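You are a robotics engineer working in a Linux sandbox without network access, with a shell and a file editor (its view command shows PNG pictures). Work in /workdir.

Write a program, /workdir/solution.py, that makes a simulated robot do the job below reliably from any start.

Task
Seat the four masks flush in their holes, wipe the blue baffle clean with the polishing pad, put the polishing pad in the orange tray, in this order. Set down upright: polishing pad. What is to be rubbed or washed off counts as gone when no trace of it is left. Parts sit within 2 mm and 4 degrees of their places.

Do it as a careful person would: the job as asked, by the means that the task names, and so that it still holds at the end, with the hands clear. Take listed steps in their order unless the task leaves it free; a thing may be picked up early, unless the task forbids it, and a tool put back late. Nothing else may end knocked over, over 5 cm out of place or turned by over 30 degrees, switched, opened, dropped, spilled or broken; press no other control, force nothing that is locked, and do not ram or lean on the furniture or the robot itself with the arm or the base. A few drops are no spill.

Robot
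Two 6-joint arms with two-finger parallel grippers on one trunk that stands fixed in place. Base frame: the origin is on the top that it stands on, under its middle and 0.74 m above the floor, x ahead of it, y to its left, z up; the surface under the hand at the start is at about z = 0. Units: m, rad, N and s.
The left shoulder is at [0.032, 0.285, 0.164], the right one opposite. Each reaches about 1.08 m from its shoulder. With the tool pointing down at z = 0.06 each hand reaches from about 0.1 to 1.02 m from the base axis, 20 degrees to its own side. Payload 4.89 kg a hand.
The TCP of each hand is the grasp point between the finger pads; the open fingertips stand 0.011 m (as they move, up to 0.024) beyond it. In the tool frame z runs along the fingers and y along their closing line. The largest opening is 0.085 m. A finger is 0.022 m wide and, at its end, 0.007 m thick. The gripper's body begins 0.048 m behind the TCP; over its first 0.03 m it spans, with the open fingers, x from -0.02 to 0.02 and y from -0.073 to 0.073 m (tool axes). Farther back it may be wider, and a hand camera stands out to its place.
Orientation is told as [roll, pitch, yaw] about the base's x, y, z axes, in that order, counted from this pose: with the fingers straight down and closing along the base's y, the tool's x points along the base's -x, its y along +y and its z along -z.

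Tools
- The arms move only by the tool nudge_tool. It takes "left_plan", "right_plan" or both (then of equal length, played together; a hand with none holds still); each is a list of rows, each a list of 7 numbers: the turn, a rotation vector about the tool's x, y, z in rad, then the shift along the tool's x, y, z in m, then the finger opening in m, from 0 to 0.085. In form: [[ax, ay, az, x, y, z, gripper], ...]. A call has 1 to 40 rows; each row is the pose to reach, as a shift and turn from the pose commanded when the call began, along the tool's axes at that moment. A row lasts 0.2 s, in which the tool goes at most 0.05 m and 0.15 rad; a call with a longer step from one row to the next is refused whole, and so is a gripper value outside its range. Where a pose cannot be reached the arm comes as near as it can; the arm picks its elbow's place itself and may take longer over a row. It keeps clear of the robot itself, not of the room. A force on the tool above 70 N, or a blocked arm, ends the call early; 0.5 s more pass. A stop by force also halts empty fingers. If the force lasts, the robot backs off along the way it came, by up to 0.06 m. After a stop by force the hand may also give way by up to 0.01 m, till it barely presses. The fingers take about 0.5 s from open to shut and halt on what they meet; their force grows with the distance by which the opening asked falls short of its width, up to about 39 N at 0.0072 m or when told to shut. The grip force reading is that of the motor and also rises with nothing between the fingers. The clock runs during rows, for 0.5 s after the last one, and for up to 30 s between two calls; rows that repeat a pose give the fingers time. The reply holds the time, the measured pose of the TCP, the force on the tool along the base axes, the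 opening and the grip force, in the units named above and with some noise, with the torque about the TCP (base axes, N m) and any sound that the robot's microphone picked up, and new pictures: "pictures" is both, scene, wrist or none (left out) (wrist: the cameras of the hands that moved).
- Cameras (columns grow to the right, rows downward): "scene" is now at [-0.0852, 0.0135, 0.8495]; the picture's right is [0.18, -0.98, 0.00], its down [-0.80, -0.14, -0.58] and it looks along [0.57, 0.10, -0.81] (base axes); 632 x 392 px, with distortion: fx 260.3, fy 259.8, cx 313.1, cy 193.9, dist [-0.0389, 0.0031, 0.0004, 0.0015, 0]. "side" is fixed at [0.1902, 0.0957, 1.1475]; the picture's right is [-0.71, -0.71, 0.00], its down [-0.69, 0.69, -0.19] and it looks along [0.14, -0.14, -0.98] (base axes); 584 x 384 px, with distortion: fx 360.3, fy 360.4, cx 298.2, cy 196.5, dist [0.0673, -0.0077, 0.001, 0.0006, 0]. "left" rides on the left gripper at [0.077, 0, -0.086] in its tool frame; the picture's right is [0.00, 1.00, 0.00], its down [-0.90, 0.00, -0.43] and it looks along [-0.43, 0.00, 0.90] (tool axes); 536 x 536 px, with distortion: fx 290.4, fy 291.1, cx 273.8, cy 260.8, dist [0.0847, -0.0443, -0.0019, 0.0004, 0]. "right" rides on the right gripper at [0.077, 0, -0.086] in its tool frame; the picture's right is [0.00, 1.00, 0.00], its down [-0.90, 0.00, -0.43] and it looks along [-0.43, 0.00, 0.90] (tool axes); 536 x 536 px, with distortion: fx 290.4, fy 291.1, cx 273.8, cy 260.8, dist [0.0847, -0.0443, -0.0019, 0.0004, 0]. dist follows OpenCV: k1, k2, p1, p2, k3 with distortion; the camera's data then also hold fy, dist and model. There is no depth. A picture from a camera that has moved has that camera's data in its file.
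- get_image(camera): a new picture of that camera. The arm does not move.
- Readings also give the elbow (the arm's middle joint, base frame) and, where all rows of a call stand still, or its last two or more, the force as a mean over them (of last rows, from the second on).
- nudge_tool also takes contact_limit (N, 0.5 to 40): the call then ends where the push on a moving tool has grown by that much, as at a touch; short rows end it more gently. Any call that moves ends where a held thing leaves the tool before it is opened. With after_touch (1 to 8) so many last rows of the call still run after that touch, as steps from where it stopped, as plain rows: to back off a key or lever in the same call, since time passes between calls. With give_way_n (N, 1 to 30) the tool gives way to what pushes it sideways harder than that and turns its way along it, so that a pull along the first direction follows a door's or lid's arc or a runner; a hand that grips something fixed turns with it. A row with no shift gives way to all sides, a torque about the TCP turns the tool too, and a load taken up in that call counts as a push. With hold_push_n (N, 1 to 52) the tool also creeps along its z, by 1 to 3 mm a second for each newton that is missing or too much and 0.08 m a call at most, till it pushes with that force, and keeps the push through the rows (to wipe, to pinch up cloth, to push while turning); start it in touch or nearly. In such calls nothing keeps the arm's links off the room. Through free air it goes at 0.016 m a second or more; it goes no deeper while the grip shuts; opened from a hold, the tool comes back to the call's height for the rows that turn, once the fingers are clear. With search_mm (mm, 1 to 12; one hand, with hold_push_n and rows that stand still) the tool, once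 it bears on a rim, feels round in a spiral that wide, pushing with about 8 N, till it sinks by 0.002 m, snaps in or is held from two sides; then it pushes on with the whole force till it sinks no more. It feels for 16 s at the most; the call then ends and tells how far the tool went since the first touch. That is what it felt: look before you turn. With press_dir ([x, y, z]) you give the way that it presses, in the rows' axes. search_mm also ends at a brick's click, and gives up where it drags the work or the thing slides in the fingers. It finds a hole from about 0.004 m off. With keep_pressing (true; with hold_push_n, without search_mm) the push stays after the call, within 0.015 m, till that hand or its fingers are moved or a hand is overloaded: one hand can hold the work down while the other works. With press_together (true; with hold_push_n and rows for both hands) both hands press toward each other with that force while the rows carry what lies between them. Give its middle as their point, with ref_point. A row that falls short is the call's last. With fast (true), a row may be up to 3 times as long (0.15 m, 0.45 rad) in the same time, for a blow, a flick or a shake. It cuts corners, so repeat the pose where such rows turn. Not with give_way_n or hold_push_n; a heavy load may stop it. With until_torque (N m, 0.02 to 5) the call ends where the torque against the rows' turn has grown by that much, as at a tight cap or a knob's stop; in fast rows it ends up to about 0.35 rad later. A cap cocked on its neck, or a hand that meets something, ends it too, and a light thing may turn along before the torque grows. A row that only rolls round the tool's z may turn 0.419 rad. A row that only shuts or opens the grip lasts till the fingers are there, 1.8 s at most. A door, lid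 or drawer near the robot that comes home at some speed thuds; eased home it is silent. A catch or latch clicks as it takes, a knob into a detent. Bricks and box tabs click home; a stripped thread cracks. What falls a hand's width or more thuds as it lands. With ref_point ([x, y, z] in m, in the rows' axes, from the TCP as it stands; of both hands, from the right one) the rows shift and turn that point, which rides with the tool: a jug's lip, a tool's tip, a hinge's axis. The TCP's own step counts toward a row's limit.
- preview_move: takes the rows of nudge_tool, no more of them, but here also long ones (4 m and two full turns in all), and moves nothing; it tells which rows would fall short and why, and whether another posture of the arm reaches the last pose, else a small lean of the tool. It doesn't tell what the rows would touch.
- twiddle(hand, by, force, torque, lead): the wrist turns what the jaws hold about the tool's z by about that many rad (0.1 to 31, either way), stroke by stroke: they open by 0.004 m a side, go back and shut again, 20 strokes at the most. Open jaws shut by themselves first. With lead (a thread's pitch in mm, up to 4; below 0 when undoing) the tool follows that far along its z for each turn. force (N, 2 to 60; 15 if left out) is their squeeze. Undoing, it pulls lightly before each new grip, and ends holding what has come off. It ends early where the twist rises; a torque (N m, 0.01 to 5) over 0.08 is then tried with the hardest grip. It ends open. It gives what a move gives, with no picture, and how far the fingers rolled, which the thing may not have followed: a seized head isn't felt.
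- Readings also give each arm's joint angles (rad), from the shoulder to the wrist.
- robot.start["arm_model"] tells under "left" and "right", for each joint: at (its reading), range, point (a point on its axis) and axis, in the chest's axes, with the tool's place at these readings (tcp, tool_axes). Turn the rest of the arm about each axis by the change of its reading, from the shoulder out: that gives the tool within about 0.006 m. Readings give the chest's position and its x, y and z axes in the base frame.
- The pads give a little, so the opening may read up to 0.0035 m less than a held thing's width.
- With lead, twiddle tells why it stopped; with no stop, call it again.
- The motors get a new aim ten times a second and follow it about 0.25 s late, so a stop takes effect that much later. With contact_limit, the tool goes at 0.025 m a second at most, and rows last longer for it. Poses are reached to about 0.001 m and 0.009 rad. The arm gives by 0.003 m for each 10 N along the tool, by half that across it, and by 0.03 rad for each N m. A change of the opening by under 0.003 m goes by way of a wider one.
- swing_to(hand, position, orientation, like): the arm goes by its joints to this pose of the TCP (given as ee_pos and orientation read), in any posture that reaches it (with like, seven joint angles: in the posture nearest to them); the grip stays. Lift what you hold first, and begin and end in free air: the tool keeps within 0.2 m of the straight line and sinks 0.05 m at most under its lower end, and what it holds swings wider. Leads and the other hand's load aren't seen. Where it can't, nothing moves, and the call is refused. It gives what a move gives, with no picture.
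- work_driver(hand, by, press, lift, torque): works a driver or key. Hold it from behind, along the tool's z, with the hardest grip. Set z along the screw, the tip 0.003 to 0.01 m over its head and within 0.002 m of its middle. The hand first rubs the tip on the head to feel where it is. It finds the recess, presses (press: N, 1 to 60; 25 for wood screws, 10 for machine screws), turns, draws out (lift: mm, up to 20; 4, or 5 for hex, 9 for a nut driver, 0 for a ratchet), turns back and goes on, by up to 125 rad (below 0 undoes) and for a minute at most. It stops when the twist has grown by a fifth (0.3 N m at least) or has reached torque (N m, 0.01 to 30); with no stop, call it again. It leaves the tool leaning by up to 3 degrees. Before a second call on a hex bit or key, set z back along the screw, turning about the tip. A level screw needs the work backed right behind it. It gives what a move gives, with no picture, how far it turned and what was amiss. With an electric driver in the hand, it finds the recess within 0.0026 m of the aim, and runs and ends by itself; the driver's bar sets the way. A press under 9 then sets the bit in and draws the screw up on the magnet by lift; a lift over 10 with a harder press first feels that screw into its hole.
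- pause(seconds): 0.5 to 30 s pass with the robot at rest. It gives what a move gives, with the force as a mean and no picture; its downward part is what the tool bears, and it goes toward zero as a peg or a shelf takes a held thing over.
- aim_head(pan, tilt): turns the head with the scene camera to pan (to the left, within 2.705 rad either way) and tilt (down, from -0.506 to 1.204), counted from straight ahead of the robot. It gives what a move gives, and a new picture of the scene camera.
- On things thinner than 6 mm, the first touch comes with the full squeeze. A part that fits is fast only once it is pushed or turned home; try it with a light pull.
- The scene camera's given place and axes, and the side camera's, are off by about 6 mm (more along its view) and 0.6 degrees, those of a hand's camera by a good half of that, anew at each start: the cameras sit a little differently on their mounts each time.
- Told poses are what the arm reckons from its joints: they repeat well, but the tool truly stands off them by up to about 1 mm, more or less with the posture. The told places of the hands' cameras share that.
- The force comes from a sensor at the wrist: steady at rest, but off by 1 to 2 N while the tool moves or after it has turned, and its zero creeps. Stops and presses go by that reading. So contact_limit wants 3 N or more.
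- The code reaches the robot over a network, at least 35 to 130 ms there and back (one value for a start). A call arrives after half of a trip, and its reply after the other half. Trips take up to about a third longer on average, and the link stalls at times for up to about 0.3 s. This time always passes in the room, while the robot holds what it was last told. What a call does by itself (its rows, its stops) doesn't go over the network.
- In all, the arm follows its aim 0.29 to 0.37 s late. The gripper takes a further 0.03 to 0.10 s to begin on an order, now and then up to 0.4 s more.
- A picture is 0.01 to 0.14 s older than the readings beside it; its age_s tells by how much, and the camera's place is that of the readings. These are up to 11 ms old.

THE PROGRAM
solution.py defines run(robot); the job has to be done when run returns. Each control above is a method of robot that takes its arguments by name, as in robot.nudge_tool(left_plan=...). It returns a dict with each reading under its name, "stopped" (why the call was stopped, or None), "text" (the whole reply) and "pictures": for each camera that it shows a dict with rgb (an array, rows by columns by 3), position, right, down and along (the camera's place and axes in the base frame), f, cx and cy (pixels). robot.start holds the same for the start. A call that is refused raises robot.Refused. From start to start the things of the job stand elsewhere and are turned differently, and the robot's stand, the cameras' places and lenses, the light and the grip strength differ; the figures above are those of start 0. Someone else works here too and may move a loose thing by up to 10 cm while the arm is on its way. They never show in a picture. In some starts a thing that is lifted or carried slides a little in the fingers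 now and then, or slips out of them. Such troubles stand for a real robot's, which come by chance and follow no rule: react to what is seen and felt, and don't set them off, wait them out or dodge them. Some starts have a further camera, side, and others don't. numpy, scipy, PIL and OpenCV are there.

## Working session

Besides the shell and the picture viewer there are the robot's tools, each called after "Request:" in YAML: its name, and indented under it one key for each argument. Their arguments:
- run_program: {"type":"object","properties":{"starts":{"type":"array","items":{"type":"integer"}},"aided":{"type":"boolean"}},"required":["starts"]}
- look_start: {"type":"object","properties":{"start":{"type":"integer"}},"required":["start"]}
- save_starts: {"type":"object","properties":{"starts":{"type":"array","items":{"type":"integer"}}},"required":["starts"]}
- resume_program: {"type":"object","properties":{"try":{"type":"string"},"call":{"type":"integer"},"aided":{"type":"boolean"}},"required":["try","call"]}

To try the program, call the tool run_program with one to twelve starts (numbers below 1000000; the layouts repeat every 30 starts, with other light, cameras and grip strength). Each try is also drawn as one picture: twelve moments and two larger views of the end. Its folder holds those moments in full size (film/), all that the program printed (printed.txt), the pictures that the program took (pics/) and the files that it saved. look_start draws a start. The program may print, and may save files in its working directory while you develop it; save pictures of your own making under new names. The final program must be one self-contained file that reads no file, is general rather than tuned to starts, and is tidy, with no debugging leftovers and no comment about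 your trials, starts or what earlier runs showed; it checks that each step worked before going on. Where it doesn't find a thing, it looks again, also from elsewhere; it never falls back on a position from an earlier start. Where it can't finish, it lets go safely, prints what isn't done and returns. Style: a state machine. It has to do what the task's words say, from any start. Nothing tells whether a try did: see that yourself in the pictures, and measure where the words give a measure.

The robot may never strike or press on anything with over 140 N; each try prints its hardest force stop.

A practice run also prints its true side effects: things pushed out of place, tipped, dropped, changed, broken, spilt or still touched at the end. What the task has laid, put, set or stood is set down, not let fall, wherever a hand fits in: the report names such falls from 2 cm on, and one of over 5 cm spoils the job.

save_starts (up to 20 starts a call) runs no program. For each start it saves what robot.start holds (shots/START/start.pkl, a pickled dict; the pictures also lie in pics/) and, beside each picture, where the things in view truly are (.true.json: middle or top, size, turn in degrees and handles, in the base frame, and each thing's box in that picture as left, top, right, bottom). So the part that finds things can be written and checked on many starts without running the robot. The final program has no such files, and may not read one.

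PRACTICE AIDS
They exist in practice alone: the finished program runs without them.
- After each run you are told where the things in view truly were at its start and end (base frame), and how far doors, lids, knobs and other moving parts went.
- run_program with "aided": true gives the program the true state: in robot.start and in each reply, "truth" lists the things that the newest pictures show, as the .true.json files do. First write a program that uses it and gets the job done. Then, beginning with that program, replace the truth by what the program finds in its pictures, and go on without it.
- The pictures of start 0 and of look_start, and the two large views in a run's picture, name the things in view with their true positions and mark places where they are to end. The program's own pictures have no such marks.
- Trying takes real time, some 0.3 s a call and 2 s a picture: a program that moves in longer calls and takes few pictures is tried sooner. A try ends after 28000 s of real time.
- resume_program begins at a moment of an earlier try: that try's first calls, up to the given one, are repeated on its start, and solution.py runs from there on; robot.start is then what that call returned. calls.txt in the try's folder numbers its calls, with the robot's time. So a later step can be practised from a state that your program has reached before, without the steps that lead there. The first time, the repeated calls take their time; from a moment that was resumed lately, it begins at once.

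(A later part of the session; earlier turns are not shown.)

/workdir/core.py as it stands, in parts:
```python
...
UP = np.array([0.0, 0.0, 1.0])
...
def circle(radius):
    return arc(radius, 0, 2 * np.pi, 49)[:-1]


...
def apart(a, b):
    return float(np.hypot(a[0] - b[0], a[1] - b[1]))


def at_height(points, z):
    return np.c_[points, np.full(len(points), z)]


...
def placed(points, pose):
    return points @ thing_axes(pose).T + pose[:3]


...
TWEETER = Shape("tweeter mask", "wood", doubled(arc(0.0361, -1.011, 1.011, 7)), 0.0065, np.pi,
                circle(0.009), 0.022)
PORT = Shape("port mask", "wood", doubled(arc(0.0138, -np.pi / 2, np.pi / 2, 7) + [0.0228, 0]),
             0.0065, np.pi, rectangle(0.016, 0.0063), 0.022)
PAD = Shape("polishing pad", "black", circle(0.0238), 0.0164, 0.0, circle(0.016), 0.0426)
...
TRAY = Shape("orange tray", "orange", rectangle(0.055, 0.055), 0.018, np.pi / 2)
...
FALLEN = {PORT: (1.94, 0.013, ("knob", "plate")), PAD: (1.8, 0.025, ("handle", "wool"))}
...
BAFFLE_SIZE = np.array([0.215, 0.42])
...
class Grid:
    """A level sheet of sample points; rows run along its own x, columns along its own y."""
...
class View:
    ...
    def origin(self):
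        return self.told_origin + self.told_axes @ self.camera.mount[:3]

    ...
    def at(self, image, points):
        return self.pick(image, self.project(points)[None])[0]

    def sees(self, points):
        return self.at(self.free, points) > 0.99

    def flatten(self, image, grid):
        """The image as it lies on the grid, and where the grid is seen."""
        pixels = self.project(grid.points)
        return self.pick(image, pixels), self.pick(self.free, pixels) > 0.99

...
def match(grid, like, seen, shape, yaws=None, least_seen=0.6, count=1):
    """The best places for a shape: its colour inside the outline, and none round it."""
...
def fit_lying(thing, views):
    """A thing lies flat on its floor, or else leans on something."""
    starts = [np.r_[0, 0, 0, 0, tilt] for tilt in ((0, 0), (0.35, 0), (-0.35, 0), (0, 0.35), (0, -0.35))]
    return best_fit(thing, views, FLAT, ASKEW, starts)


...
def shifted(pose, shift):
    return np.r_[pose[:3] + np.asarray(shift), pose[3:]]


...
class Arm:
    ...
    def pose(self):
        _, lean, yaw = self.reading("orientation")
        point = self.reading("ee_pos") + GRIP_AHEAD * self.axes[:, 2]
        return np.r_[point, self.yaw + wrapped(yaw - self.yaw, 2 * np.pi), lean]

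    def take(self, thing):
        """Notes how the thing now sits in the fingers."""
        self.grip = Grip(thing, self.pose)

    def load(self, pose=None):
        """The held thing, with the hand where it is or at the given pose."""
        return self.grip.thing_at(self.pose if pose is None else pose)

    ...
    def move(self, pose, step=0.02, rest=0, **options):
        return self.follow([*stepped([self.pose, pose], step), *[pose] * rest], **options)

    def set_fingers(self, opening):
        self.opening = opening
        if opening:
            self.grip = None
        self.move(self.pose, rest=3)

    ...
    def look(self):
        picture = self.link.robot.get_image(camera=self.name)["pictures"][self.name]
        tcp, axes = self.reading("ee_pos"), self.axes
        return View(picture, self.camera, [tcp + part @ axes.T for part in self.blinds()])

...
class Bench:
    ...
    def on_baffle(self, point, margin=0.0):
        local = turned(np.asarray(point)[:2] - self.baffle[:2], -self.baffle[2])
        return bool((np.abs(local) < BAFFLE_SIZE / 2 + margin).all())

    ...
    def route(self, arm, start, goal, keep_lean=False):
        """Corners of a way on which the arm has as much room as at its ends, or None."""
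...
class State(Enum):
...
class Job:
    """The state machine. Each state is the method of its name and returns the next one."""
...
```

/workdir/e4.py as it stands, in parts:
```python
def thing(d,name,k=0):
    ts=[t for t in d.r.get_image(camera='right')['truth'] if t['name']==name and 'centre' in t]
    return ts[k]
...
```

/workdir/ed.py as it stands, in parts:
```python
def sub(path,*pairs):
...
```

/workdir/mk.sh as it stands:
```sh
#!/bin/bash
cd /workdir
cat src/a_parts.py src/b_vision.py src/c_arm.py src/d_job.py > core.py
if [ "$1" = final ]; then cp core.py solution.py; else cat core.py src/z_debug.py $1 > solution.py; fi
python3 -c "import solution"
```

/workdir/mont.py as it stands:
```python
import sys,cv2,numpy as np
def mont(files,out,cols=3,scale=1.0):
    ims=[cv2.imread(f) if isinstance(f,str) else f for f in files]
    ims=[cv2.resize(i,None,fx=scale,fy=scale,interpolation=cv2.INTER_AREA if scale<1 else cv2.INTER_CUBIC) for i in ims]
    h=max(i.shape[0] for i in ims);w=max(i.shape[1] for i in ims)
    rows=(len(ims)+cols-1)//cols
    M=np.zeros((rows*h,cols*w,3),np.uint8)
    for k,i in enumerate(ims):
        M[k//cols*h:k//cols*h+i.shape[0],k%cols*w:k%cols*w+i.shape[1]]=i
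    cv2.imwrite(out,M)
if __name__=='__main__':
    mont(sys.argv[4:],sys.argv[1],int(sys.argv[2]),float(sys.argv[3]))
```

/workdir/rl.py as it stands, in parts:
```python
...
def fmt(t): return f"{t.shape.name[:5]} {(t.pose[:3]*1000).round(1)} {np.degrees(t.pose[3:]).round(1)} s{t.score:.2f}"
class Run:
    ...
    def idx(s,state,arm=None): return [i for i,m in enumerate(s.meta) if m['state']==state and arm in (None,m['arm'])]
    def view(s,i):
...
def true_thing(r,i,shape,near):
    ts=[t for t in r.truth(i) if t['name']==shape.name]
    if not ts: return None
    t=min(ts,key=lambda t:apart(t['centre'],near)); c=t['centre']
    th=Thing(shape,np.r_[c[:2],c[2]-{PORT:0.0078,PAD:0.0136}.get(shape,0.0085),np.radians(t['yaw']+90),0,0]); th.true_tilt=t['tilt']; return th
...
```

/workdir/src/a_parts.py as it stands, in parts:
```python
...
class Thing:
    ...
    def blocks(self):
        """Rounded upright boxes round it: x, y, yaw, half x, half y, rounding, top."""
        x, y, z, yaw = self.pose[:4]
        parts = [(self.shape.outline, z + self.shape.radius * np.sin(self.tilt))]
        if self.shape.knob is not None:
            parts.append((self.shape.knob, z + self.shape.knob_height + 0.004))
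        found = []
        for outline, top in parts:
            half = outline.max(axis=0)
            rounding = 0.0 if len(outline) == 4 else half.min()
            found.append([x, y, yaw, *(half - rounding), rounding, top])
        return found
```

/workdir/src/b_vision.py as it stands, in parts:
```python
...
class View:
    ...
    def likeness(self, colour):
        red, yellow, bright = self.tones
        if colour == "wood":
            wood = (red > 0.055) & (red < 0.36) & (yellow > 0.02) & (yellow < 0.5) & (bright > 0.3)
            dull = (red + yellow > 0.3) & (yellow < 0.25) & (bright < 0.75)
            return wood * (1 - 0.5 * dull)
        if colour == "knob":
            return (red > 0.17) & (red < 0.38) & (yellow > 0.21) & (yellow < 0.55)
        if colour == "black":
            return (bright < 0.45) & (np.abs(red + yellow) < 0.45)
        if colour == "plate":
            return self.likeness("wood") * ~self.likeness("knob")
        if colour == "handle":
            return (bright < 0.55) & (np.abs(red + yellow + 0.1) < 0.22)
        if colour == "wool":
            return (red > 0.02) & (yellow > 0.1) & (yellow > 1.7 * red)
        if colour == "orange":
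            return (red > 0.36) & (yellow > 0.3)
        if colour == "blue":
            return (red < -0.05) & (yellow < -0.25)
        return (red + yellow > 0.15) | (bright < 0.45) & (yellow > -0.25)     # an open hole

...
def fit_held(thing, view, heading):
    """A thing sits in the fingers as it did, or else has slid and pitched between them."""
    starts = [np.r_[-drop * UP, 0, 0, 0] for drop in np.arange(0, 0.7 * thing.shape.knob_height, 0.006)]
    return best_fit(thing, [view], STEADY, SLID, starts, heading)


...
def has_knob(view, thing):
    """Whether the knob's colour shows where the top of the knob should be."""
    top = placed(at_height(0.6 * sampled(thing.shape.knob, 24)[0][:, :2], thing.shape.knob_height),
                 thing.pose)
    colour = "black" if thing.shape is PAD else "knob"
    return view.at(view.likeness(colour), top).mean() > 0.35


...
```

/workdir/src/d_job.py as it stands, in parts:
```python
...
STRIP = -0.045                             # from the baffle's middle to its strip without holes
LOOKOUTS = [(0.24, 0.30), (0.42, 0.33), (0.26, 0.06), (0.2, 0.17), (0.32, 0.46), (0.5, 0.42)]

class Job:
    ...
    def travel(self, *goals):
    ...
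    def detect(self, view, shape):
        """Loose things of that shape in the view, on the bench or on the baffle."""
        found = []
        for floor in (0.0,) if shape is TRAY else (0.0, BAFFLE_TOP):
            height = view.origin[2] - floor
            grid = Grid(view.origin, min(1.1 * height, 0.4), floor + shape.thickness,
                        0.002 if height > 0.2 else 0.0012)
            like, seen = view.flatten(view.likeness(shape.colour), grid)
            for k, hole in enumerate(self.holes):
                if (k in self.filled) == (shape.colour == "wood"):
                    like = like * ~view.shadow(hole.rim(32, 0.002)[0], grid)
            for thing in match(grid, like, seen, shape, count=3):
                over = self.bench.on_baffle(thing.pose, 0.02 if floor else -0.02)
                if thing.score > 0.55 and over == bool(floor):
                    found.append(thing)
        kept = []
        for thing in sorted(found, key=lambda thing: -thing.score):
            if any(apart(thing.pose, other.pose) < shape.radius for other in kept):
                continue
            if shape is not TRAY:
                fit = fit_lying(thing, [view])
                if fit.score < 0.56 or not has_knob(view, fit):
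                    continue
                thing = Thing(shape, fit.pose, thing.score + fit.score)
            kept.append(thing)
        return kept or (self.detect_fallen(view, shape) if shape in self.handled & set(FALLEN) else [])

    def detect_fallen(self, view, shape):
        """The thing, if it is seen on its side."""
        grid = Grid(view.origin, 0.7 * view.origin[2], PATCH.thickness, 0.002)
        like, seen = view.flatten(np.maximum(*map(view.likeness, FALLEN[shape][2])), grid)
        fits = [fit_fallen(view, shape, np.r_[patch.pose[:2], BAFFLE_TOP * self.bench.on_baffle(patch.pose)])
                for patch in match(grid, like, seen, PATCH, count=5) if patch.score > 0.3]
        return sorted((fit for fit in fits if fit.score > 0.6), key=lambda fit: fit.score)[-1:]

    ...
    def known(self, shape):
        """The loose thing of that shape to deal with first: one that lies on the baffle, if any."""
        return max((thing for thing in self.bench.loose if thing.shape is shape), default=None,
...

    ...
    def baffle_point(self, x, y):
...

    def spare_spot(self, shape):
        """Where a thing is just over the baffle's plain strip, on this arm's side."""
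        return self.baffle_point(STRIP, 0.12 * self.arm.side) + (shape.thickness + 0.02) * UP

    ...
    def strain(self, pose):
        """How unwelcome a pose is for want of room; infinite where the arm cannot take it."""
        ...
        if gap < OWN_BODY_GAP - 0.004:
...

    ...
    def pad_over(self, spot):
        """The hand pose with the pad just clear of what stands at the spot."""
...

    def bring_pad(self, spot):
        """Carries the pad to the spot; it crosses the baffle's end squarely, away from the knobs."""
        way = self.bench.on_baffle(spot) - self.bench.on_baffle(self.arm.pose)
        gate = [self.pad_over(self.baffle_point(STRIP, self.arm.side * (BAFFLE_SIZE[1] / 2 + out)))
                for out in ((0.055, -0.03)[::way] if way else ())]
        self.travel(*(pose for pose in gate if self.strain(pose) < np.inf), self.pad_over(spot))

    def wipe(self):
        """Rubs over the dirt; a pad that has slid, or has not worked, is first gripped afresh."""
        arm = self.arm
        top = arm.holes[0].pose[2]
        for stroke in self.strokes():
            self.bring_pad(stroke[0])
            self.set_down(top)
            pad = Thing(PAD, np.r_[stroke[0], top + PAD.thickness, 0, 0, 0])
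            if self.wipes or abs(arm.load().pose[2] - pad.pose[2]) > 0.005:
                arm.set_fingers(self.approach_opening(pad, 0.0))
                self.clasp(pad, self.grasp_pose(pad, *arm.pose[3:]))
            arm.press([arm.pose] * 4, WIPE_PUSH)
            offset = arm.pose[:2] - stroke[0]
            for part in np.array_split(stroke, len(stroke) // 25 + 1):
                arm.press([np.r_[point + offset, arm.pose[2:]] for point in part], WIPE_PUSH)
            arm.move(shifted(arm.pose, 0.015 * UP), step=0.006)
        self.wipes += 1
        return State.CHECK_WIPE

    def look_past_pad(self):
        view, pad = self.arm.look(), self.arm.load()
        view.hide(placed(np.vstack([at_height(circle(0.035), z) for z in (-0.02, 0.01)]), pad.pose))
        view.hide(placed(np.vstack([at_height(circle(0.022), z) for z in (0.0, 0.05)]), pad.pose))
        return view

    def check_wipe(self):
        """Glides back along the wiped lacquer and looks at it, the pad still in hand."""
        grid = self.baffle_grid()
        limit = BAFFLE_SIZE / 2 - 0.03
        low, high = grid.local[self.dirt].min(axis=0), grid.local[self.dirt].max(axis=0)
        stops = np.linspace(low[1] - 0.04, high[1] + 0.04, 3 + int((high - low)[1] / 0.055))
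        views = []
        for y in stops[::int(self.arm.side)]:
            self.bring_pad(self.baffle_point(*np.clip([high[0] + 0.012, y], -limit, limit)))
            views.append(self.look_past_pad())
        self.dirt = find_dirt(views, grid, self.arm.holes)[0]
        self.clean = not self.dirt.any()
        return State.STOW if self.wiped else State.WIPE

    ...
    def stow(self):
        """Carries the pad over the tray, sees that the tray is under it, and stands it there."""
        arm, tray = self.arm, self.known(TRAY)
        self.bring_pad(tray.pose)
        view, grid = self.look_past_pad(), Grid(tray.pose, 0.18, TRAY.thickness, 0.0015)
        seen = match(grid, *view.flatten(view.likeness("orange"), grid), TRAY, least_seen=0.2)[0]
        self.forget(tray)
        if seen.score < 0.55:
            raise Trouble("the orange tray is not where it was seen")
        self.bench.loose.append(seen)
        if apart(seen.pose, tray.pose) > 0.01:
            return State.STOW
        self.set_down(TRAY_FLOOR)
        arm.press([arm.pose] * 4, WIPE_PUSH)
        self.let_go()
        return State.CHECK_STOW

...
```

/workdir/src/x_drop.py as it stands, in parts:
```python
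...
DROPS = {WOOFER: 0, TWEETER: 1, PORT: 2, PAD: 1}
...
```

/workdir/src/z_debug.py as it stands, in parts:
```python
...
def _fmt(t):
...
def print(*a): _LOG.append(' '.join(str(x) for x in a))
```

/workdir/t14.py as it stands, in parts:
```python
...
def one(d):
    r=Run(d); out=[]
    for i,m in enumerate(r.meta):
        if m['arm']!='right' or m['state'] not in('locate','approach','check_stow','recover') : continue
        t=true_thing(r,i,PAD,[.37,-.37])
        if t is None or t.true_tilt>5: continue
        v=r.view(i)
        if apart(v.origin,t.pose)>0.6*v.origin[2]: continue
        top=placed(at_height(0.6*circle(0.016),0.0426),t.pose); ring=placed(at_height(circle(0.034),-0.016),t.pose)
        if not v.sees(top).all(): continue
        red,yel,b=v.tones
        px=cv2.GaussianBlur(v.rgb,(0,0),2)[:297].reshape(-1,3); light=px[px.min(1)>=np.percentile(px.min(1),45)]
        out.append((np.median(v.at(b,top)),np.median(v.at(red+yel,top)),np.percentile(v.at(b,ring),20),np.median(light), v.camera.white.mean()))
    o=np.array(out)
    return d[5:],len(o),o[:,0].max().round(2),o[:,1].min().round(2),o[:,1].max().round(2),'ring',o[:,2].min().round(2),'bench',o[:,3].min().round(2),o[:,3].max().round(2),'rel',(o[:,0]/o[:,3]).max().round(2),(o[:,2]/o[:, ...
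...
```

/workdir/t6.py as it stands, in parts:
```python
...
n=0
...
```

```bash
cd /workdir && sed -i 's/    o=np.array(out)/    o=np.array(out)\n    if not len(o): return (d,)/; s/Pool(8)/Pool(2)/' t14.py && python3 t14.py
```

```text
009_start10 5 0.46 -0.08 -0.06 ring 0.5 bench 1.11 1.39 rel 0.33 0.45 120.0
009_start11 6 0.43 -0.05 -0.03 ring 0.47 bench 1.07 1.28 rel 0.34 0.43 149.0
009_start12 6 0.38 -0.06 -0.04 ring 0.46 bench 0.95 1.2 rel 0.33 0.44 140.0
009_start23 4 0.45 -0.08 -0.07 ring 0.53 bench 1.09 1.43 rel 0.32 0.49 105.0
009_start26 4 0.42 -0.08 -0.07 ring 0.39 bench 0.93 1.34 rel 0.32 0.41 117.0
009_start29 4 0.4 -0.07 -0.06 ring 0.45 bench 0.86 1.24 rel 0.32 0.43 148.0
009_start4 6 0.43 -0.06 -0.03 ring 0.53 bench 1.06 1.34 rel 0.39 0.4 132.0
009_start5 5 0.42 -0.07 -0.05 ring 0.42 bench 1.03 1.33 rel 0.33 0.35 123.0
009_start6 6 0.39 -0.08 -0.06 ring 0.33 bench 1.17 1.24 rel 0.32 0.27 124.0
009_start7 5 0.4 -0.07 -0.05 ring 0.46 bench 1.16 1.22 rel 0.33 0.4 161.0
009_start8 4 0.37 -0.07 -0.05 ring 0.52 bench 1.04 1.16 rel 0.32 0.5 126.0
009_start9 5 0.4 -0.07 -0.06 ring 0.41 bench 0.9 1.15 rel 0.41 0.45 138.0
010_start13 5 0.37 -0.07 -0.05 ring 0.43 bench 1.16 1.25 rel 0.31 0.37 137.0
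010_start14 5 0.45 -0.08 -0.06 ring 0.4 bench 1.04 1.38 rel 0.33 0.39 117.0
010_start9 4 0.39 -0.07 -0.05 ring 0.39 bench 0.91 1.19 rel 0.33 0.43 138.0
011_start1 5 0.41 -0.07 -0.05 ring 0.45 bench 1.05 1.32 rel 0.32 0.41 121.0
011_start15 7 0.4 -0.09 -0.08 ring 0.48 bench 0.82 1.2 rel 0.39 0.45 129.0
011_start17 5 0.38 -0.08 -0.06 ring 0.45 bench 1.09 1.31 rel 0.32 0.41 113.0
011_start18 4 0.42 -0.09 -0.07 ring 0.49 bench 0.93 1.31 rel 0.32 0.49 135.0
011_start19 5 0.4 -0.08 -0.06 ring 0.45 bench 0.91 1.2 rel 0.34 0.47 128.0
011_start20 5 0.38 -0.07 -0.05 ring 0.47 bench 1.01 1.3 rel 0.32 0.45 135.0
011_start21 4 0.44 -0.08 -0.06 ring 0.44 bench 1.07 1.31 rel 0.34 0.41 129.0
011_start22 5 0.4 -0.07 -0.05 ring 0.47 bench 0.98 1.34 rel 0.33 0.41 132.0
011_start24 4 0.4 -0.08 -0.06 ring 0.48 bench 1.03 1.27 rel 0.33 0.46 137.0
011_start25 4 0.44 -0.08 -0.06 ring 0.44 bench 1.03 1.32 rel 0.33 0.43 139.0
011_start27 5 0.44 -0.08 -0.06 ring 0.45 bench 0.96 1.36 rel 0.33 0.44 133.0
011_start28 5 0.41 -0.09 -0.07 ring 0.5 bench 1.09 1.26 rel 0.33 0.42 159.0
012_start1 4 0.44 -0.07 -0.05 ring 0.46 bench 1.08 1.38 rel 0.32 0.42 121.0
012_start13 5 0.42 -0.07 -0.05 ring 0.43 bench 1.21 1.32 rel 0.32 0.35 137.0
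012_start18 7 0.45 -0.09 -0.07 ring 0.5 bench 0.99 1.28 rel 0.42 0.5 135.0
013_start2 6 0.37 -0.07 -0.06 ring 0.49 bench 1.06 1.19 rel 0.32 0.47 126.0
runs/013_start3
013_start6 9 0.38 -0.07 -0.05 ring 0.34 bench 1.17 1.34 rel 0.31 0.28 124.0
013_start7 56 0.48 -0.07 -0.04 ring 0.52 bench 1.0 1.36 rel 0.41 0.46 161.0
014_start10 16 0.53 -0.08 -0.04 ring 0.46 bench 1.09 1.49 rel 0.44 0.41 120.0
014_start12 7 0.47 -0.06 -0.03 ring 0.42 bench 1.03 1.26 rel 0.37 0.4 140.0
014_start16 6 0.42 -0.08 -0.04 ring 0.52 bench 1.03 1.25 rel 0.35 0.42 131.0
014_start3 22 0.52 -0.08 -0.04 ring 0.54 bench 1.06 1.4 rel 0.43 0.45 122.0
014_start6 21 0.53 -0.07 -0.05 ring 0.33 bench 1.04 1.36 rel 0.43 0.27 125.0
014_start7 8 0.51 -0.07 -0.05 ring 0.39 bench 1.02 1.29 rel 0.4 0.39 161.0
```

```bash
cd /workdir && cat > t14.py <<'EOF'
import core
from rl import *
from multiprocessing import Pool
def one(d):
    r=Run(d); out=[]
    for i,m in enumerate(r.meta):
        if m['arm']!='right' or m['state'] not in('locate','approach','check_stow','recover','calibrate') : continue
        t=true_thing(r,i,PAD,[.37,-.37])
        if t is None or t.true_tilt>5: continue
        v=r.view(i)
        if apart(v.origin,t.pose)>0.6*v.origin[2]: continue
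        top=placed(at_height(0.6*circle(0.016),0.0426),t.pose); ring=placed(at_height(circle(0.034),-0.016),t.pose)
        if not v.sees(top).all(): continue
        red,yel,b=v.tones
        grey=(v.free>0)&(np.abs(red)+np.abs(yel)<0.12)&(b>0.6)
        lev=np.percentile(b[grey],70)
        row=[lev,np.median(v.at(b,top))/lev,grey.mean()]
        grid=Grid(t.pose,0.06,PAD.thickness,0.002)
        for thr in (0.45,0.37*lev,0.4*lev,0.43*lev,0.46*lev):
            like=(b<thr)&(np.abs(red+yel)<0.45)
            mm=match(grid,*v.flatten(like,grid),PAD)[0]; row.append(mm.score*(apart(mm.pose,t.pose)<0.008))
        out.append(row)
    return out
with Pool(2) as p: o=np.array(sum(p.map(one,sorted(glob.glob('runs/009*')+glob.glob('runs/01[0-4]*'))),[]))
print(len(o)); print(np.percentile(o,[0,1,3,10,50,90,99,100],axis=0).round(2))
EOF
python3 t14.py
```

```text
339
[[0.92 0.22 0.34 0.   0.   0.   0.   0.  ]
 [1.   0.22 0.36 0.   0.   0.   0.   0.  ]
 [1.02 0.23 0.38 0.   0.   0.   0.   0.  ]
 [1.11 0.24 0.4  0.64 0.66 0.   0.   0.  ]
 [1.21 0.29 0.46 0.75 0.76 0.72 0.69 0.68]
 [1.33 0.37 0.51 0.87 0.86 0.88 0.88 0.89]
 [1.41 0.41 0.55 0.9  0.89 0.9  0.91 0.9 ]
 [1.42 0.43 0.57 0.91 0.9  0.91 0.93 0.93]]
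```

```bash
cd /workdir && cat > t14.py <<'EOF'
import core
from rl import *
from multiprocessing import Pool
def one(d):
    r=Run(d); out=[]
    for i,m in enumerate(r.meta):
        if m['arm']!='right' or m['state'] not in('locate','approach','check_stow','recover','calibrate') : continue
        t=true_thing(r,i,PAD,[.37,-.37])
        if t is None or t.true_tilt>5: continue
        v=r.view(i)
        if apart(v.origin,t.pose)>0.6*v.origin[2]: continue
        top=placed(at_height(0.6*circle(0.016),0.0426),t.pose); ring=placed(at_height(circle(0.034),-0.016),t.pose)
        if not v.sees(top).all(): continue
        red,yel,b=v.tones
        grey=(v.free>0)&(np.abs(red)+np.abs(yel)<0.12)&(b>0.6)
        lev=np.percentile(b[grey],70)
        row=[]
        grid=Grid(t.pose,0.06,PAD.thickness,0.002)
        for lo,hi in ((0.449,0.451),(0.35,0.65),(0.3,0.7),(0.4,0.6),(0.25*lev,0.55*lev),(0.3*lev,0.5*lev),(0.25*lev,0.7*lev)):
            like=np.clip((hi-b)/(hi-lo),0,1)*(np.abs(red+yel)<0.45)
            mm=match(grid,*v.flatten(like,grid),PAD)[0]; f=fit_lying(mm,[v]); row.append([mm.score,apart(mm.pose,t.pose)*1000,f.score,apart(f.pose,t.pose)*1000])
        out.append(row)
    return out
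with Pool(2) as p: o=np.array(sum(p.map(one,sorted(glob.glob('runs/009*')+glob.glob('runs/01[0124]*'))),[]))
print(len(o))
for k in range(o.shape[1]):
    x=o[:,k]; ok=(x[:,0]>.55)&(x[:,2]>.56)
    print(k,'ok',ok.mean().round(3),'wrong',(ok&(x[:,3]>5)).sum(),'match',np.percentile(x[:,0],[0,1,5,50]).round(2),'off',np.percentile(x[:,1],[50,90,99]).round(1),'fit',np.percentile(x[:,2],[0,1,5,50]).round(2))
EOF
time python3 t14.py
```

```text
264
0 ok 0.992 wrong 0 match [0.46 0.58 0.64 0.76] off [2.  6.3 8.9] fit [0.7  0.74 0.77 0.87]
1 ok 0.989 wrong 0 match [0.5  0.56 0.59 0.69] off [ 2.8  8.5 11.1] fit [0.4  0.72 0.77 0.87]
2 ok 0.958 wrong 0 match [0.49 0.53 0.55 0.65] off [ 2.8  7.2 10. ] fit [0.4  0.71 0.77 0.87]
3 ok 0.996 wrong 0 match [0.51 0.6  0.62 0.72] off [ 2.8  8.5 11.1] fit [0.7  0.74 0.77 0.87]
4 ok 0.955 wrong 0 match [0.51 0.52 0.56 0.66] off [ 2.8  7.2 10. ] fit [0.47 0.72 0.77 0.87]
5 ok 0.992 wrong 0 match [0.52 0.56 0.61 0.7 ] off [ 2.8  8.5 10.6] fit [0.7  0.74 0.77 0.87]
6 ok 0.545 wrong 0 match [0.37 0.39 0.44 0.56] off [ 2.8  8.9 20. ] fit [0.4  0.47 0.73 0.87]
real	0m39.787s
user	1m8.777s
sys	0m0.413s
```

```bash
cd /workdir && cat > e5.py <<'EOF'
from ed import sub
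sub('src/b_vision.py',
'return (bright < 0.45) & (np.abs(red + yellow) < 0.45)','return np.interp(bright, (0.4, 0.6), (1, 0)) * (np.abs(red + yellow) < 0.45)',
'return (bright < 0.55) & (np.abs(red + yellow + 0.1) < 0.22)','return (bright < 0.6) & (np.abs(red + yellow + 0.1) < 0.22)',
'colour = "black" if thing.shape is PAD else "knob"','colour = "handle" if thing.shape is PAD else "knob"')
sub('src/d_job.py',
'if thing.score > 0.55 and over == bool(floor):','if thing.score > (0.45 if shape is PAD else 0.55) and over == bool(floor):',
'''        return kept or (self.detect_fallen(view, shape) if shape in self.handled & set(FALLEN) else [])
''','''        if shape in self.handled and shape in FALLEN and not any(thing.score > 1.5 for thing in kept):
            return self.detect_fallen(view, shape) or kept
        return kept
''',
'self.baffle_point(STRIP, 0.12 * self.arm.side) + (shape','self.baffle_point(STRIP, 0.16 * self.arm.side) + (shape',
('''    def bring_pad(self, spot):''','''    def wipe(self)'''),'''    def gate(self, outward):
        """A point where the pad crosses the baffle's end: squarely, and away from the knobs."""
        return self.baffle_point(STRIP, self.arm.side * (BAFFLE_SIZE[1] / 2 + outward))

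    def bring_pad(self, spot):
        way = self.bench.on_baffle(spot) - self.bench.on_baffle(self.arm.pose)
        gates = [self.pad_over(self.gate(outward)) for outward in (GATE[::way] if way else ())]
        self.travel(*(pose for pose in gates if self.strain(pose) < np.inf), self.pad_over(spot))

''',
'''LOOKOUTS =''','''GATE = (0.055, -0.03)                      # just outside and just inside the baffle's end
LOOKOUTS =''',
'''        arm, tray = self.arm, self.known(TRAY)
        self.bring_pad(tray.pose)
''','''        arm, tray = self.arm, self.known(TRAY)
        if self.bench.on_baffle(arm.pose):
            self.bring_pad(self.gate(GATE[0]))
            pad = fit_held(arm.load(), arm.look(), arm.pose[3])
            if pad.score > 0.6 and pad.pose[2] < arm.load().pose[2] - 0.004:
                arm.take(pad)
        self.bring_pad(tray.pose)
''')
EOF
python3 e5.py; ./mk.sh; python3 t6.py | cut -c1-150; cat > t15.py <<'EOF'
from rl import *
for d,sh in (('013_start6',PAD),('013_start7',PORT),('014_start3',PORT)):
    r=Run(d); i0=r.idx('recover')[-1]; r.job.handled={sh}
    for i in range(i0,i0+8):
        v=r.view(i); print(d,i,[fmt(t) for t in r.job.detect(v,sh)])
for d in ('014_start10','014_start12','014_start16','014_start7'):
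    r=Run(d)
    for i in r.idx('check_wipe')[-2:]+r.idx('stow'):
        v=r.view(i); a=r.job.arm; f=fit_held(a.load(),v,a.pose[3]); print(d,i,fmt(a.load()),fmt(f),fmt(true_thing(r,i,PAD,[0,0])))
EOF
python3 t15.py
```

```text
013_start6 75 recover 0.26 ['polis [ 296.1 -261.    25. ] [  0.  103.1   0. ] s0.70'] [0.3, 0.26] 0.8
013_start6 76 survey 0.83 ['polis [392.7 -35.9  25. ] [75.  26.7 99.6] s0.28'] [0.28, 0.28, 0.27, 0.26] 1.4
013_start6 77 locate 0.16 ['polis [ 295.3 -260.9   25. ] [  0.  103.1   0. ] s0.71'] [0.3, 0.3, 0.3] 1.1
013_start6 78 locate 0.34 ['polis [ 296.9 -260.3   25. ] [  0.  103.1   0. ] s0.77'] [0.33, 0.33, 0.27, 0.26] 1.4
013_start6 79 locate 0.54 ['polis [ 296.3 -262.2   25. ] [  0.  103.1   0. ] s0.64'] [0.27, 0.27, 0.26] 1.1
013_start6 80 locate 0.36 ['polis [ 296.1 -262.2   25. ] [  0.  103.1   0. ] s0.65'] [0.31, 0.3, 0.28, 0.28] 1.3
013_start6 81 locate 0.47 ['polis [ 294.9 -258.5   25. ] [  0.  103.1   0. ] s0.68'] [0.34, 0.33, 0.29, 0.28] 1.3
013_start6 82 locate 0.63 ['polis [ 354.  -547.5   25. ] [345.   99.6 -26.7] s0.33'] [0.33, 0.32, 0.31, 0.28] 1.3
013_start7 76 recover 0.07 ['port  [ 251.3 -215.1   13. ] [337.5 102.7 -42.5] s0.73'] [] 0.3
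013_start7 77 survey 0.7 ['port  [ 251.1 -214.6   13. ] [337.5 102.7 -42.5] s0.62'] [0.46, 0.25, 0.2] 1.1
013_start7 78 locate 0.2 ['port  [ 251.  -215.1   13. ] [337.5 102.7 -42.5] s0.72'] [0.25, 0.19] 0.8
013_start7 79 locate 0.51 ['port  [ 250.  -215.4   13. ] [337.5 102.7 -42.5] s0.56'] [0.45, 0.34, 0.3, 0.2] 1.3
013_start7 80 locate 0.4 ['port  [ 249.8 -213.6   13. ] [337.5 102.7 -42.5] s0.70'] [0.42, 0.35] 0.8
013_start7 81 locate 0.03 ['port  [ 250.2 -214.7   13. ] [337.5 102.7 -42.5] s0.75'] [] 0.3
013_start7 82 locate 0.2 ['port  [ 249.4 -214.6   13. ] [337.5 102.7 -42.5] s0.73'] [0.26, 0.19] 0.9
013_start7 83 locate 0.04 ['port  [ 250.3 -214.4   13. ] [337.5 102.7 -42.5] s0.76'] [0.31, 0.19] 0.8
FALSE 011_start1 21 locate ['polis [ 367. -224.   25.] [  7.5 102.3  13.5] s0.51'] 1 []
FALSE 011_start1 35 locate ['polis [ 357.9 -241.1   25. ] [ 97.5 -13.5 102.3] s0.51'] 1 [0, 1]
FALSE 011_start1 35 locate ['port  [ 234.9 -365.6   13. ] [352.5 110.2 -14.5] s0.53'] 1 [0, 1]
FALSE 011_start15 28 locate ['port  [ 224.2 -344.3   13. ] [  0.  111.2   0. ] s0.52'] 1 [0, 1]
FALSE 011_start15 42 locate ['port  [ 338.7 -146.7   36. ] [ 202.5 -102.7  -42.5] s0.56'] 0 [0, 1, 2, 3]
FALSE 011_start18 29 locate ['polis [ 406.4 -252.2   25. ] [ 90.    0.  103.1] s0.52'] 1 [0, 1]
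FALSE 011_start19 29 locate ['polis [ 403.6 -265.2   25. ] [ 82.5  13.5 102.3] s0.50'] 1 [1, 0]
FALSE 011_start19 46 locate ['port  [ 353.7 -133.9   36. ] [ 255.   -28.8 -107.4] s0.53'] 0 [1, 0, 2, 3]
43
013_start6 75 ['polis [ 296.1 -261.    25. ] [  0.  103.1   0. ] s0.70']
013_start6 76 []
013_start6 77 ['polis [ 295.3 -260.9   25. ] [  0.  103.1   0. ] s0.71']
013_start6 78 ['polis [ 296.9 -260.3   25. ] [  0.  103.1   0. ] s0.77']
013_start6 79 ['polis [ 296.3 -262.2   25. ] [  0.  103.1   0. ] s0.64']
013_start6 80 ['polis [ 296.1 -262.2   25. ] [  0.  103.1   0. ] s0.65']
013_start6 81 ['polis [ 294.9 -258.5   25. ] [  0.  103.1   0. ] s0.68']
013_start6 82 []
013_start7 76 ['port  [ 251.3 -215.1   13. ] [337.5 102.7 -42.5] s0.73']
013_start7 77 ['port  [ 251.1 -214.6   13. ] [337.5 102.7 -42.5] s0.62']
013_start7 78 ['port  [ 251.  -215.1   13. ] [337.5 102.7 -42.5] s0.72']
013_start7 79 []
013_start7 80 ['port  [ 249.8 -213.6   13. ] [337.5 102.7 -42.5] s0.70']
013_start7 81 ['port  [ 250.2 -214.7   13. ] [337.5 102.7 -42.5] s0.75']
013_start7 82 ['port  [ 249.4 -214.6   13. ] [337.5 102.7 -42.5] s0.73']
013_start7 83 ['port  [ 250.3 -214.4   13. ] [337.5 102.7 -42.5] s0.76']
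014_start3 38 ['port  [ 188.7 -212.9   13. ] [330.   96.3 -55.6] s0.76']
014_start3 39 ['port  [ 188.8 -212.4   13. ] [330.   96.3 -55.6] s0.62']
014_start3 40 ['port  [ 189.2 -213.4   13. ] [330.   96.3 -55.6] s0.78']
014_start3 41 []
014_start3 42 []
014_start3 43 []
014_start3 44 []
014_start3 45 []
014_start10 62 polis [265.1 -31.   53.1] [-45.   -0.    0.4] s1.00 polis [265.4 -31.5  53.2] [-45.1   0.    0.4] s0.84 polis [266.  -31.   53.4] [-73.   0.   0.] s1.00
014_start10 63 polis [265.4 -83.2  51.9] [-45.5   0.    0. ] s1.00 polis [265.6 -83.8  52. ] [-45.5   0.    0. ] s0.86 polis [266.  -83.   52.4] [-73.   0.   0.] s1.00
014_start10 64 polis [ 363.2 -369.9   47.5] [-44.9  -0.    0. ] s1.00 polis [ 363.7 -370.4   36.5] [-45.   -0.   -0.3] s0.85 polis [ 364.  -370.    36.4] [-74.   0.   0.] s1.00
014_start10 65 polis [ 372.3 -386.1   46.9] [-45.4   0.    0. ] s1.00 polis [ 372.5 -386.4   35.8] [-45.6  -0.   -0.4] s0.90 polis [ 373.  -386.    35.4] [-75.   0.   0.] s1.00
014_start10 76 polis [ 371.2 -386.1   47.9] [0.5 0.  0.1] s1.00 polis [ 370.9 -386.4   49.9] [-0.2 -0.  -0.7] s0.90 polis [ 371.  -386.    49.4] [-75.   0.   0.] s1.00
014_start12 62 polis [266.  -29.6  52.8] [-0.  -0.   0.1] s1.00 polis [264.5 -29.3  52.8] [ 0. -0.  0.] s0.81 polis [264.  -29.   54.4] [-31.   0.   0.] s1.00
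014_start12 63 polis [266.3 -81.8  51.8] [-0.  -0.   0.1] s1.00 polis [264.6 -81.3  51.8] [-0. -0.  0.] s0.82 polis [265.  -81.   53.4] [-31.   0.   0.] s1.00
014_start12 64 polis [ 362.5 -370.3   47.9] [ 0.2  0.  -0.3] s1.00 polis [ 361.4 -369.7   35.2] [-0.   0.  -1.1] s0.80 polis [ 361.  -370.    36.4] [-31.   0.   0.] s1.00
014_start12 65 polis [ 382.  -395.8   46.8] [-0.3  0.   0.2] s1.00 polis [ 380.7 -395.6   34.4] [-0.8 -0.1 -0.5] s0.79 polis [ 381.  -396.    35.4] [-31.   0.   0.] s1.00
014_start16 61 polis [265.4 -30.1  52.9] [-0.5 -0.  -0.1] s1.00 polis [262.7 -30.1  52.8] [-0.5  0.  -0.1] s0.92 polis [264.  -30.   53.4] [12.  0.  0.] s1.00
014_start16 62 polis [265.4 -83.4  52.2] [-0.   0.  -0.1] s1.00 polis [262.8 -83.4  52.1] [-0.   0.  -0.1] s0.87 polis [264.  -83.   52.4] [13.  0.  0.] s1.00
014_start16 63 polis [ 361.7 -366.2   47.8] [-0.5 -0.  -0.1] s1.00 polis [ 359.5 -366.1   36.4] [-0.9 -0.1 -0.9] s0.88 polis [ 360.  -367.    37.4] [14.  0.  0.] s1.00
014_start16 64 polis [ 378.  -392.8   47.7] [-0.   0.  -0.1] s1.00 polis [ 376.  -393.    36.1] [-0.2 -0.1 -0.4] s0.87 polis [ 376.  -394.    37.4] [15.  0.  0.] s1.00
014_start7 64 polis [267.5 -31.   52.4] [ 0. -0. -0.] s1.00 polis [268.2 -31.   52.4] [-0.  0. -0.] s0.89 polis [268.  -31.   52.4] [-45.   0.   0.] s1.00
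014_start7 65 polis [266.5 -83.3  52.2] [ 0. -0. -0.] s1.00 polis [267.2 -83.2  52.1] [-0.  0. -0.] s0.87 polis [267.  -83.   52.4] [-45.   0.   0.] s1.00
014_start7 66 polis [ 363.5 -370.7   48.2] [ 0. -0. -0.] s1.00 polis [ 363.6 -370.5   36.9] [ 0.   0.1 -0.8] s0.83 polis [ 363.  -371.    37.4] [-45.   0.   0.] s1.00
```

```bash
cd /workdir && cat > e5.py <<'EOF'
from ed import sub
sub('src/a_parts.py',
'''        if self.shape.knob is not None:
            parts.append((self.shape.knob, z + self.shape.knob_height + 0.004))
''','''        if self.shape is TRAY:
            parts.append((self.shape.outline, z + 0.006))
        else:
            parts.append((self.shape.knob, z + self.shape.knob_height + 0.004))
''')
sub('src/d_job.py',
('''            pad = fit_held(arm.load(), arm.look(), arm.pose[3])
            if pad.score''','''        self.bring_pad(tray.pose)'''),'''            self.look_past_pad()
''',
'''        view, pad = self.arm.look(), self.arm.load()
''','''        """Sees how the pad now sits in the fingers; returns the view of what lies beyond it."""
        view = self.arm.look()
        fit = fit_held(self.arm.load(), view, self.arm.pose[3])
        if fit.score > 0.65:
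            self.arm.take(fit)
        pad = self.arm.load()
''')
EOF
python3 e5.py; ./mk.sh src/x_drop.py
```

```text
(no output)
```

```bash
cd /workdir && cat >> src/x_drop.py <<'EOF'
_wipe = Job.wipe
def _bad_wipe(job):
    arm = job.arm
    if job.visits[State.WIPE, None] > 1: return _wipe(job)
    rng = _J['rng']
    for _ in range(300):
        p = np.r_[rng.uniform(.2, .4), rng.uniform(-.27, -.24), 0.05, rng.uniform(-2.5, 2.5), 1.1]
        if job.strain(p) == 0 and job.bench.route(arm, arm.pose, p, True): break
    job.travel(p)
    print('DROP', _fmt(arm.load()))
    g = arm.grip; arm.set_fingers(0.06); arm.move(shifted(arm.pose, 0.04 * UP)); arm.grip = g; arm.set_fingers(0.0)
Job.wipe = _bad_wipe
DROPS[TWEETER] = 0
EOF
./mk.sh src/x_drop.py
```

```text
(no output)
```

Request:
run_program:
  starts: [3,6,7,10,21,29]
  aided: true

```text
start 3: the program ran to its end; ended at 538 s after 249 calls; force stops 0; side effects: none; picture: runs/015_start3/film.png
truly, at the start (base frame, m): woofer mask middle [0.191, 0.346, 0.014], turned -75.0 degrees; woofer mask middle [0.357, 0.347, 0.014], turned -89.0 degrees; tweeter mask middle [0.271, -0.252, 0.014], turned -53.0 degrees; port mask middle [0.138, -0.245, 0.013], turned -139.0 degrees; polishing pad middle [0.388, -0.253, 0.03], turned -117.0 degrees; blue baffle middle [0.302, 0.035, 0.014], turned -90.0 degrees; orange tray top [0.365, -0.37, 0.004], turned -90.0 degrees; leaflet middle [0.593, 0.066, 0.133], turned -94.0 degrees; notebook middle [0.6, -0.435, 0.007], turned -6.0 degrees; orange tray middle [0.365, -0.37, 0.009], turned -90.0 degrees
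truly, at the end (base frame, m): woofer mask middle [0.33, -0.048, 0.031], turned -75.0 degrees; woofer mask middle [0.33, 0.16, 0.031], turned -81.0 degrees; tweeter mask middle [0.33, 0.057, 0.031], turned -90.0 degrees; port mask middle [0.33, -0.14, 0.03], turned -90.0 degrees; polishing pad middle [0.363, -0.362, 0.034], turned -13.0 degrees; blue baffle middle [0.302, 0.034, 0.014], turned -90.0 degrees; orange tray top [0.365, -0.37, 0.004], turned -90.0 degrees; orange tray middle [0.365, -0.37, 0.009], turned -90.0 degrees; pen pot middle [0.61, 0.535, 0.049], turned -90.0 degrees; notebook middle [0.6, -0.435, 0.007], turned -6.0 degrees
Done: masks seated, baffle clean, pad upright in the tray.

start 6: the program ran to its end; ended at 635 s after 285 calls; force stops 0; side effects: none; picture: runs/015_start6/film.png
truly, at the start (base frame, m): woofer mask middle [0.214, 0.371, 0.014], turned -62.0 degrees; woofer mask middle [0.469, 0.378, 0.014], turned -79.0 degrees; tweeter mask middle [0.24, -0.255, 0.014], turned -55.0 degrees; port mask middle [0.212, -0.392, 0.013], turned -100.0 degrees; polishing pad middle [0.333, -0.256, 0.03], turned -91.0 degrees; blue baffle middle [0.302, 0.035, 0.014], turned -90.0 degrees; orange tray top [0.365, -0.37, 0.004], turned -90.0 degrees; leaflet middle [0.541, 0.0, 0.133], turned -89.0 degrees; notebook middle [0.6, -0.435, 0.007], turned -6.0 degrees; orange tray middle [0.365, -0.37, 0.009], turned -90.0 degrees; pen pot middle [0.61, 0.535, 0.049], turned -90.0 degrees
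truly, at the end (base frame, m): woofer mask middle [0.33, -0.049, 0.031], turned -62.0 degrees; woofer mask middle [0.331, 0.161, 0.031], turned -81.0 degrees; tweeter mask middle [0.33, 0.056, 0.031], turned -89.0 degrees; port mask middle [0.33, -0.14, 0.03], turned -91.0 degrees; polishing pad middle [0.363, -0.363, 0.034], turned 105.0 degrees; blue baffle middle [0.302, 0.034, 0.014], turned -90.0 degrees; orange tray top [0.365, -0.37, 0.004], turned -90.0 degrees; orange tray middle [0.365, -0.37, 0.009], turned -90.0 degrees; pen pot middle [0.61, 0.535, 0.049], turned -90.0 degrees; notebook middle [0.6, -0.435, 0.007], turned -6.0 degrees
Done: masks seated, baffle clean, pad upright in the tray.

start 7: the program ran to its end; ended at 630 s after 280 calls; force stops 0; side effects: none; picture: runs/015_start7/film.png
truly, at the start (base frame, m): woofer mask middle [0.256, 0.359, 0.014], turned -109.0 degrees; woofer mask middle [0.439, 0.343, 0.014], turned -117.0 degrees; tweeter mask middle [0.19, -0.251, 0.014], turned -80.0 degrees; port mask middle [0.239, -0.403, 0.013], turned -111.0 degrees; polishing pad middle [0.356, -0.26, 0.03], turned -90.0 degrees; blue baffle middle [0.302, 0.035, 0.014], turned -90.0 degrees; orange tray top [0.365, -0.37, 0.004], turned -90.0 degrees; leaflet middle [0.574, 0.031, 0.133], turned -87.0 degrees; notebook middle [0.6, -0.435, 0.007], turned -6.0 degrees; orange tray middle [0.365, -0.37, 0.009], turned -90.0 degrees
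truly, at the end (base frame, m): woofer mask middle [0.33, -0.048, 0.031], turned -109.0 degrees; woofer mask middle [0.33, 0.162, 0.031], turned -117.0 degrees; tweeter mask middle [0.33, 0.057, 0.031], turned -89.0 degrees; port mask middle [0.33, -0.14, 0.03], turned -90.0 degrees; polishing pad middle [0.362, -0.363, 0.034], turned -52.0 degrees; blue baffle middle [0.302, 0.035, 0.014], turned -90.0 degrees; orange tray top [0.365, -0.37, 0.004], turned -90.0 degrees; orange tray middle [0.365, -0.37, 0.009], turned -90.0 degrees; pen pot middle [0.61, 0.535, 0.049], turned -90.0 degrees; notebook middle [0.6, -0.435, 0.007], turned -6.0 degrees
Done: masks seated, baffle clean, pad upright in the tray.

start 10: the program ran to its end; ended at 466 s after 217 calls; force stops 0; side effects: none; picture: runs/015_start10/film.png
truly, at the start (base frame, m): woofer mask middle [0.238, 0.373, 0.014], turned -84.0 degrees; woofer mask middle [0.483, 0.339, 0.014], turned -97.0 degrees; tweeter mask middle [0.239, -0.257, 0.014], turned -60.0 degrees; port mask middle [0.224, -0.387, 0.013], turned -102.0 degrees; polishing pad middle [0.382, -0.248, 0.03], turned -119.0 degrees; blue baffle middle [0.302, 0.035, 0.014], turned -90.0 degrees; orange tray top [0.365, -0.37, 0.004], turned -90.0 degrees; leaflet middle [0.577, -0.032, 0.133], turned -95.0 degrees; orange tray middle [0.365, -0.37, 0.009], turned -90.0 degrees; notebook middle [0.6, -0.435, 0.007], turned -6.0 degrees
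truly, at the end (base frame, m): woofer mask middle [0.331, -0.049, 0.031], turned -83.0 degrees; woofer mask middle [0.33, 0.161, 0.031], turned -96.0 degrees; tweeter mask middle [0.33, 0.057, 0.031], turned -90.0 degrees; port mask middle [0.33, -0.141, 0.03], turned -90.0 degrees; polishing pad middle [0.361, -0.368, 0.034], turned -110.0 degrees; blue baffle middle [0.302, 0.035, 0.014], turned -90.0 degrees; orange tray top [0.365, -0.37, 0.004], turned -90.0 degrees; orange tray middle [0.365, -0.37, 0.009], turned -90.0 degrees; pen pot middle [0.61, 0.535, 0.049], turned -90.0 degrees; notebook middle [0.6, -0.435, 0.007], turned -6.0 degrees
Done: masks seated, baffle clean, pad upright in the tray.

start 21: the program ran to its end; ended at 405 s after 194 calls; force stops 0; side effects: none; picture: runs/015_start21/film.png
truly, at the start (base frame, m): woofer mask middle [0.204, 0.357, 0.014], turned -90.0 degrees; woofer mask middle [0.35, 0.402, 0.014], turned -85.0 degrees; tweeter mask middle [0.186, -0.255, 0.014], turned -65.0 degrees; port mask middle [0.229, -0.376, 0.013], turned -105.0 degrees; polishing pad middle [0.386, -0.251, 0.03], turned -120.0 degrees; blue baffle middle [0.302, 0.035, 0.014], turned -90.0 degrees; orange tray top [0.365, -0.37, 0.004], turned -90.0 degrees; leaflet middle [0.538, 0.041, 0.133], turned -90.0 degrees; notebook middle [0.6, -0.435, 0.007], turned -6.0 degrees; orange tray middle [0.365, -0.37, 0.009], turned -90.0 degrees
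truly, at the end (base frame, m): woofer mask middle [0.33, -0.048, 0.031], turned -90.0 degrees; woofer mask middle [0.33, 0.161, 0.031], turned -85.0 degrees; tweeter mask middle [0.33, 0.057, 0.031], turned -90.0 degrees; port mask middle [0.331, -0.141, 0.03], turned -90.0 degrees; polishing pad middle [0.25, -0.238, 0.022], turned -45.0 degrees; blue baffle middle [0.302, 0.034, 0.014], turned -90.0 degrees; orange tray top [0.365, -0.37, 0.004], turned -90.0 degrees; orange tray middle [0.365, -0.37, 0.009], turned -90.0 degrees; pen pot middle [0.61, 0.535, 0.049], turned -90.0 degrees; notebook middle [0.6, -0.435, 0.007], turned -6.0 degrees
Not done: the baffle is not wiped clean; the pad is not upright in the tray

start 29: the program ran to its end; ended at 741 s after 316 calls; force stops 0; side effects: none; picture: runs/015_start29/film.png
truly, at the start (base frame, m): woofer mask middle [0.244, 0.389, 0.014], turned -110.0 degrees; woofer mask middle [0.406, 0.364, 0.014], turned -108.0 degrees; tweeter mask middle [0.223, -0.257, 0.014], turned -59.0 degrees; port mask middle [0.177, -0.368, 0.013], turned -140.0 degrees; polishing pad middle [0.438, -0.239, 0.03], turned -61.0 degrees; blue baffle middle [0.302, 0.035, 0.014], turned -90.0 degrees; orange tray top [0.365, -0.37, 0.004], turned -90.0 degrees; leaflet middle [0.576, 0.061, 0.133], turned -92.0 degrees; orange tray middle [0.365, -0.37, 0.009], turned -90.0 degrees; notebook middle [0.6, -0.435, 0.007], turned -6.0 degrees
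truly, at the end (base frame, m): woofer mask middle [0.33, -0.049, 0.031], turned -110.0 degrees; woofer mask middle [0.331, 0.161, 0.031], turned -107.0 degrees; tweeter mask middle [0.33, 0.056, 0.031], turned -90.0 degrees; port mask middle [0.245, -0.126, 0.033], turned 71.0 degrees; polishing pad middle [0.438, -0.239, 0.03], turned -61.0 degrees; blue baffle middle [0.302, 0.035, 0.014], turned -90.0 degrees; orange tray top [0.365, -0.37, 0.004], turned -90.0 degrees; orange tray middle [0.365, -0.37, 0.009], turned -90.0 degrees; pen pot middle [0.61, 0.535, 0.049], turned -90.0 degrees; notebook middle [0.6, -0.435, 0.007], turned -6.0 degrees
Not done: a port mask is not seated; the baffle is not wiped clean; the pad is not upright in the tray
```

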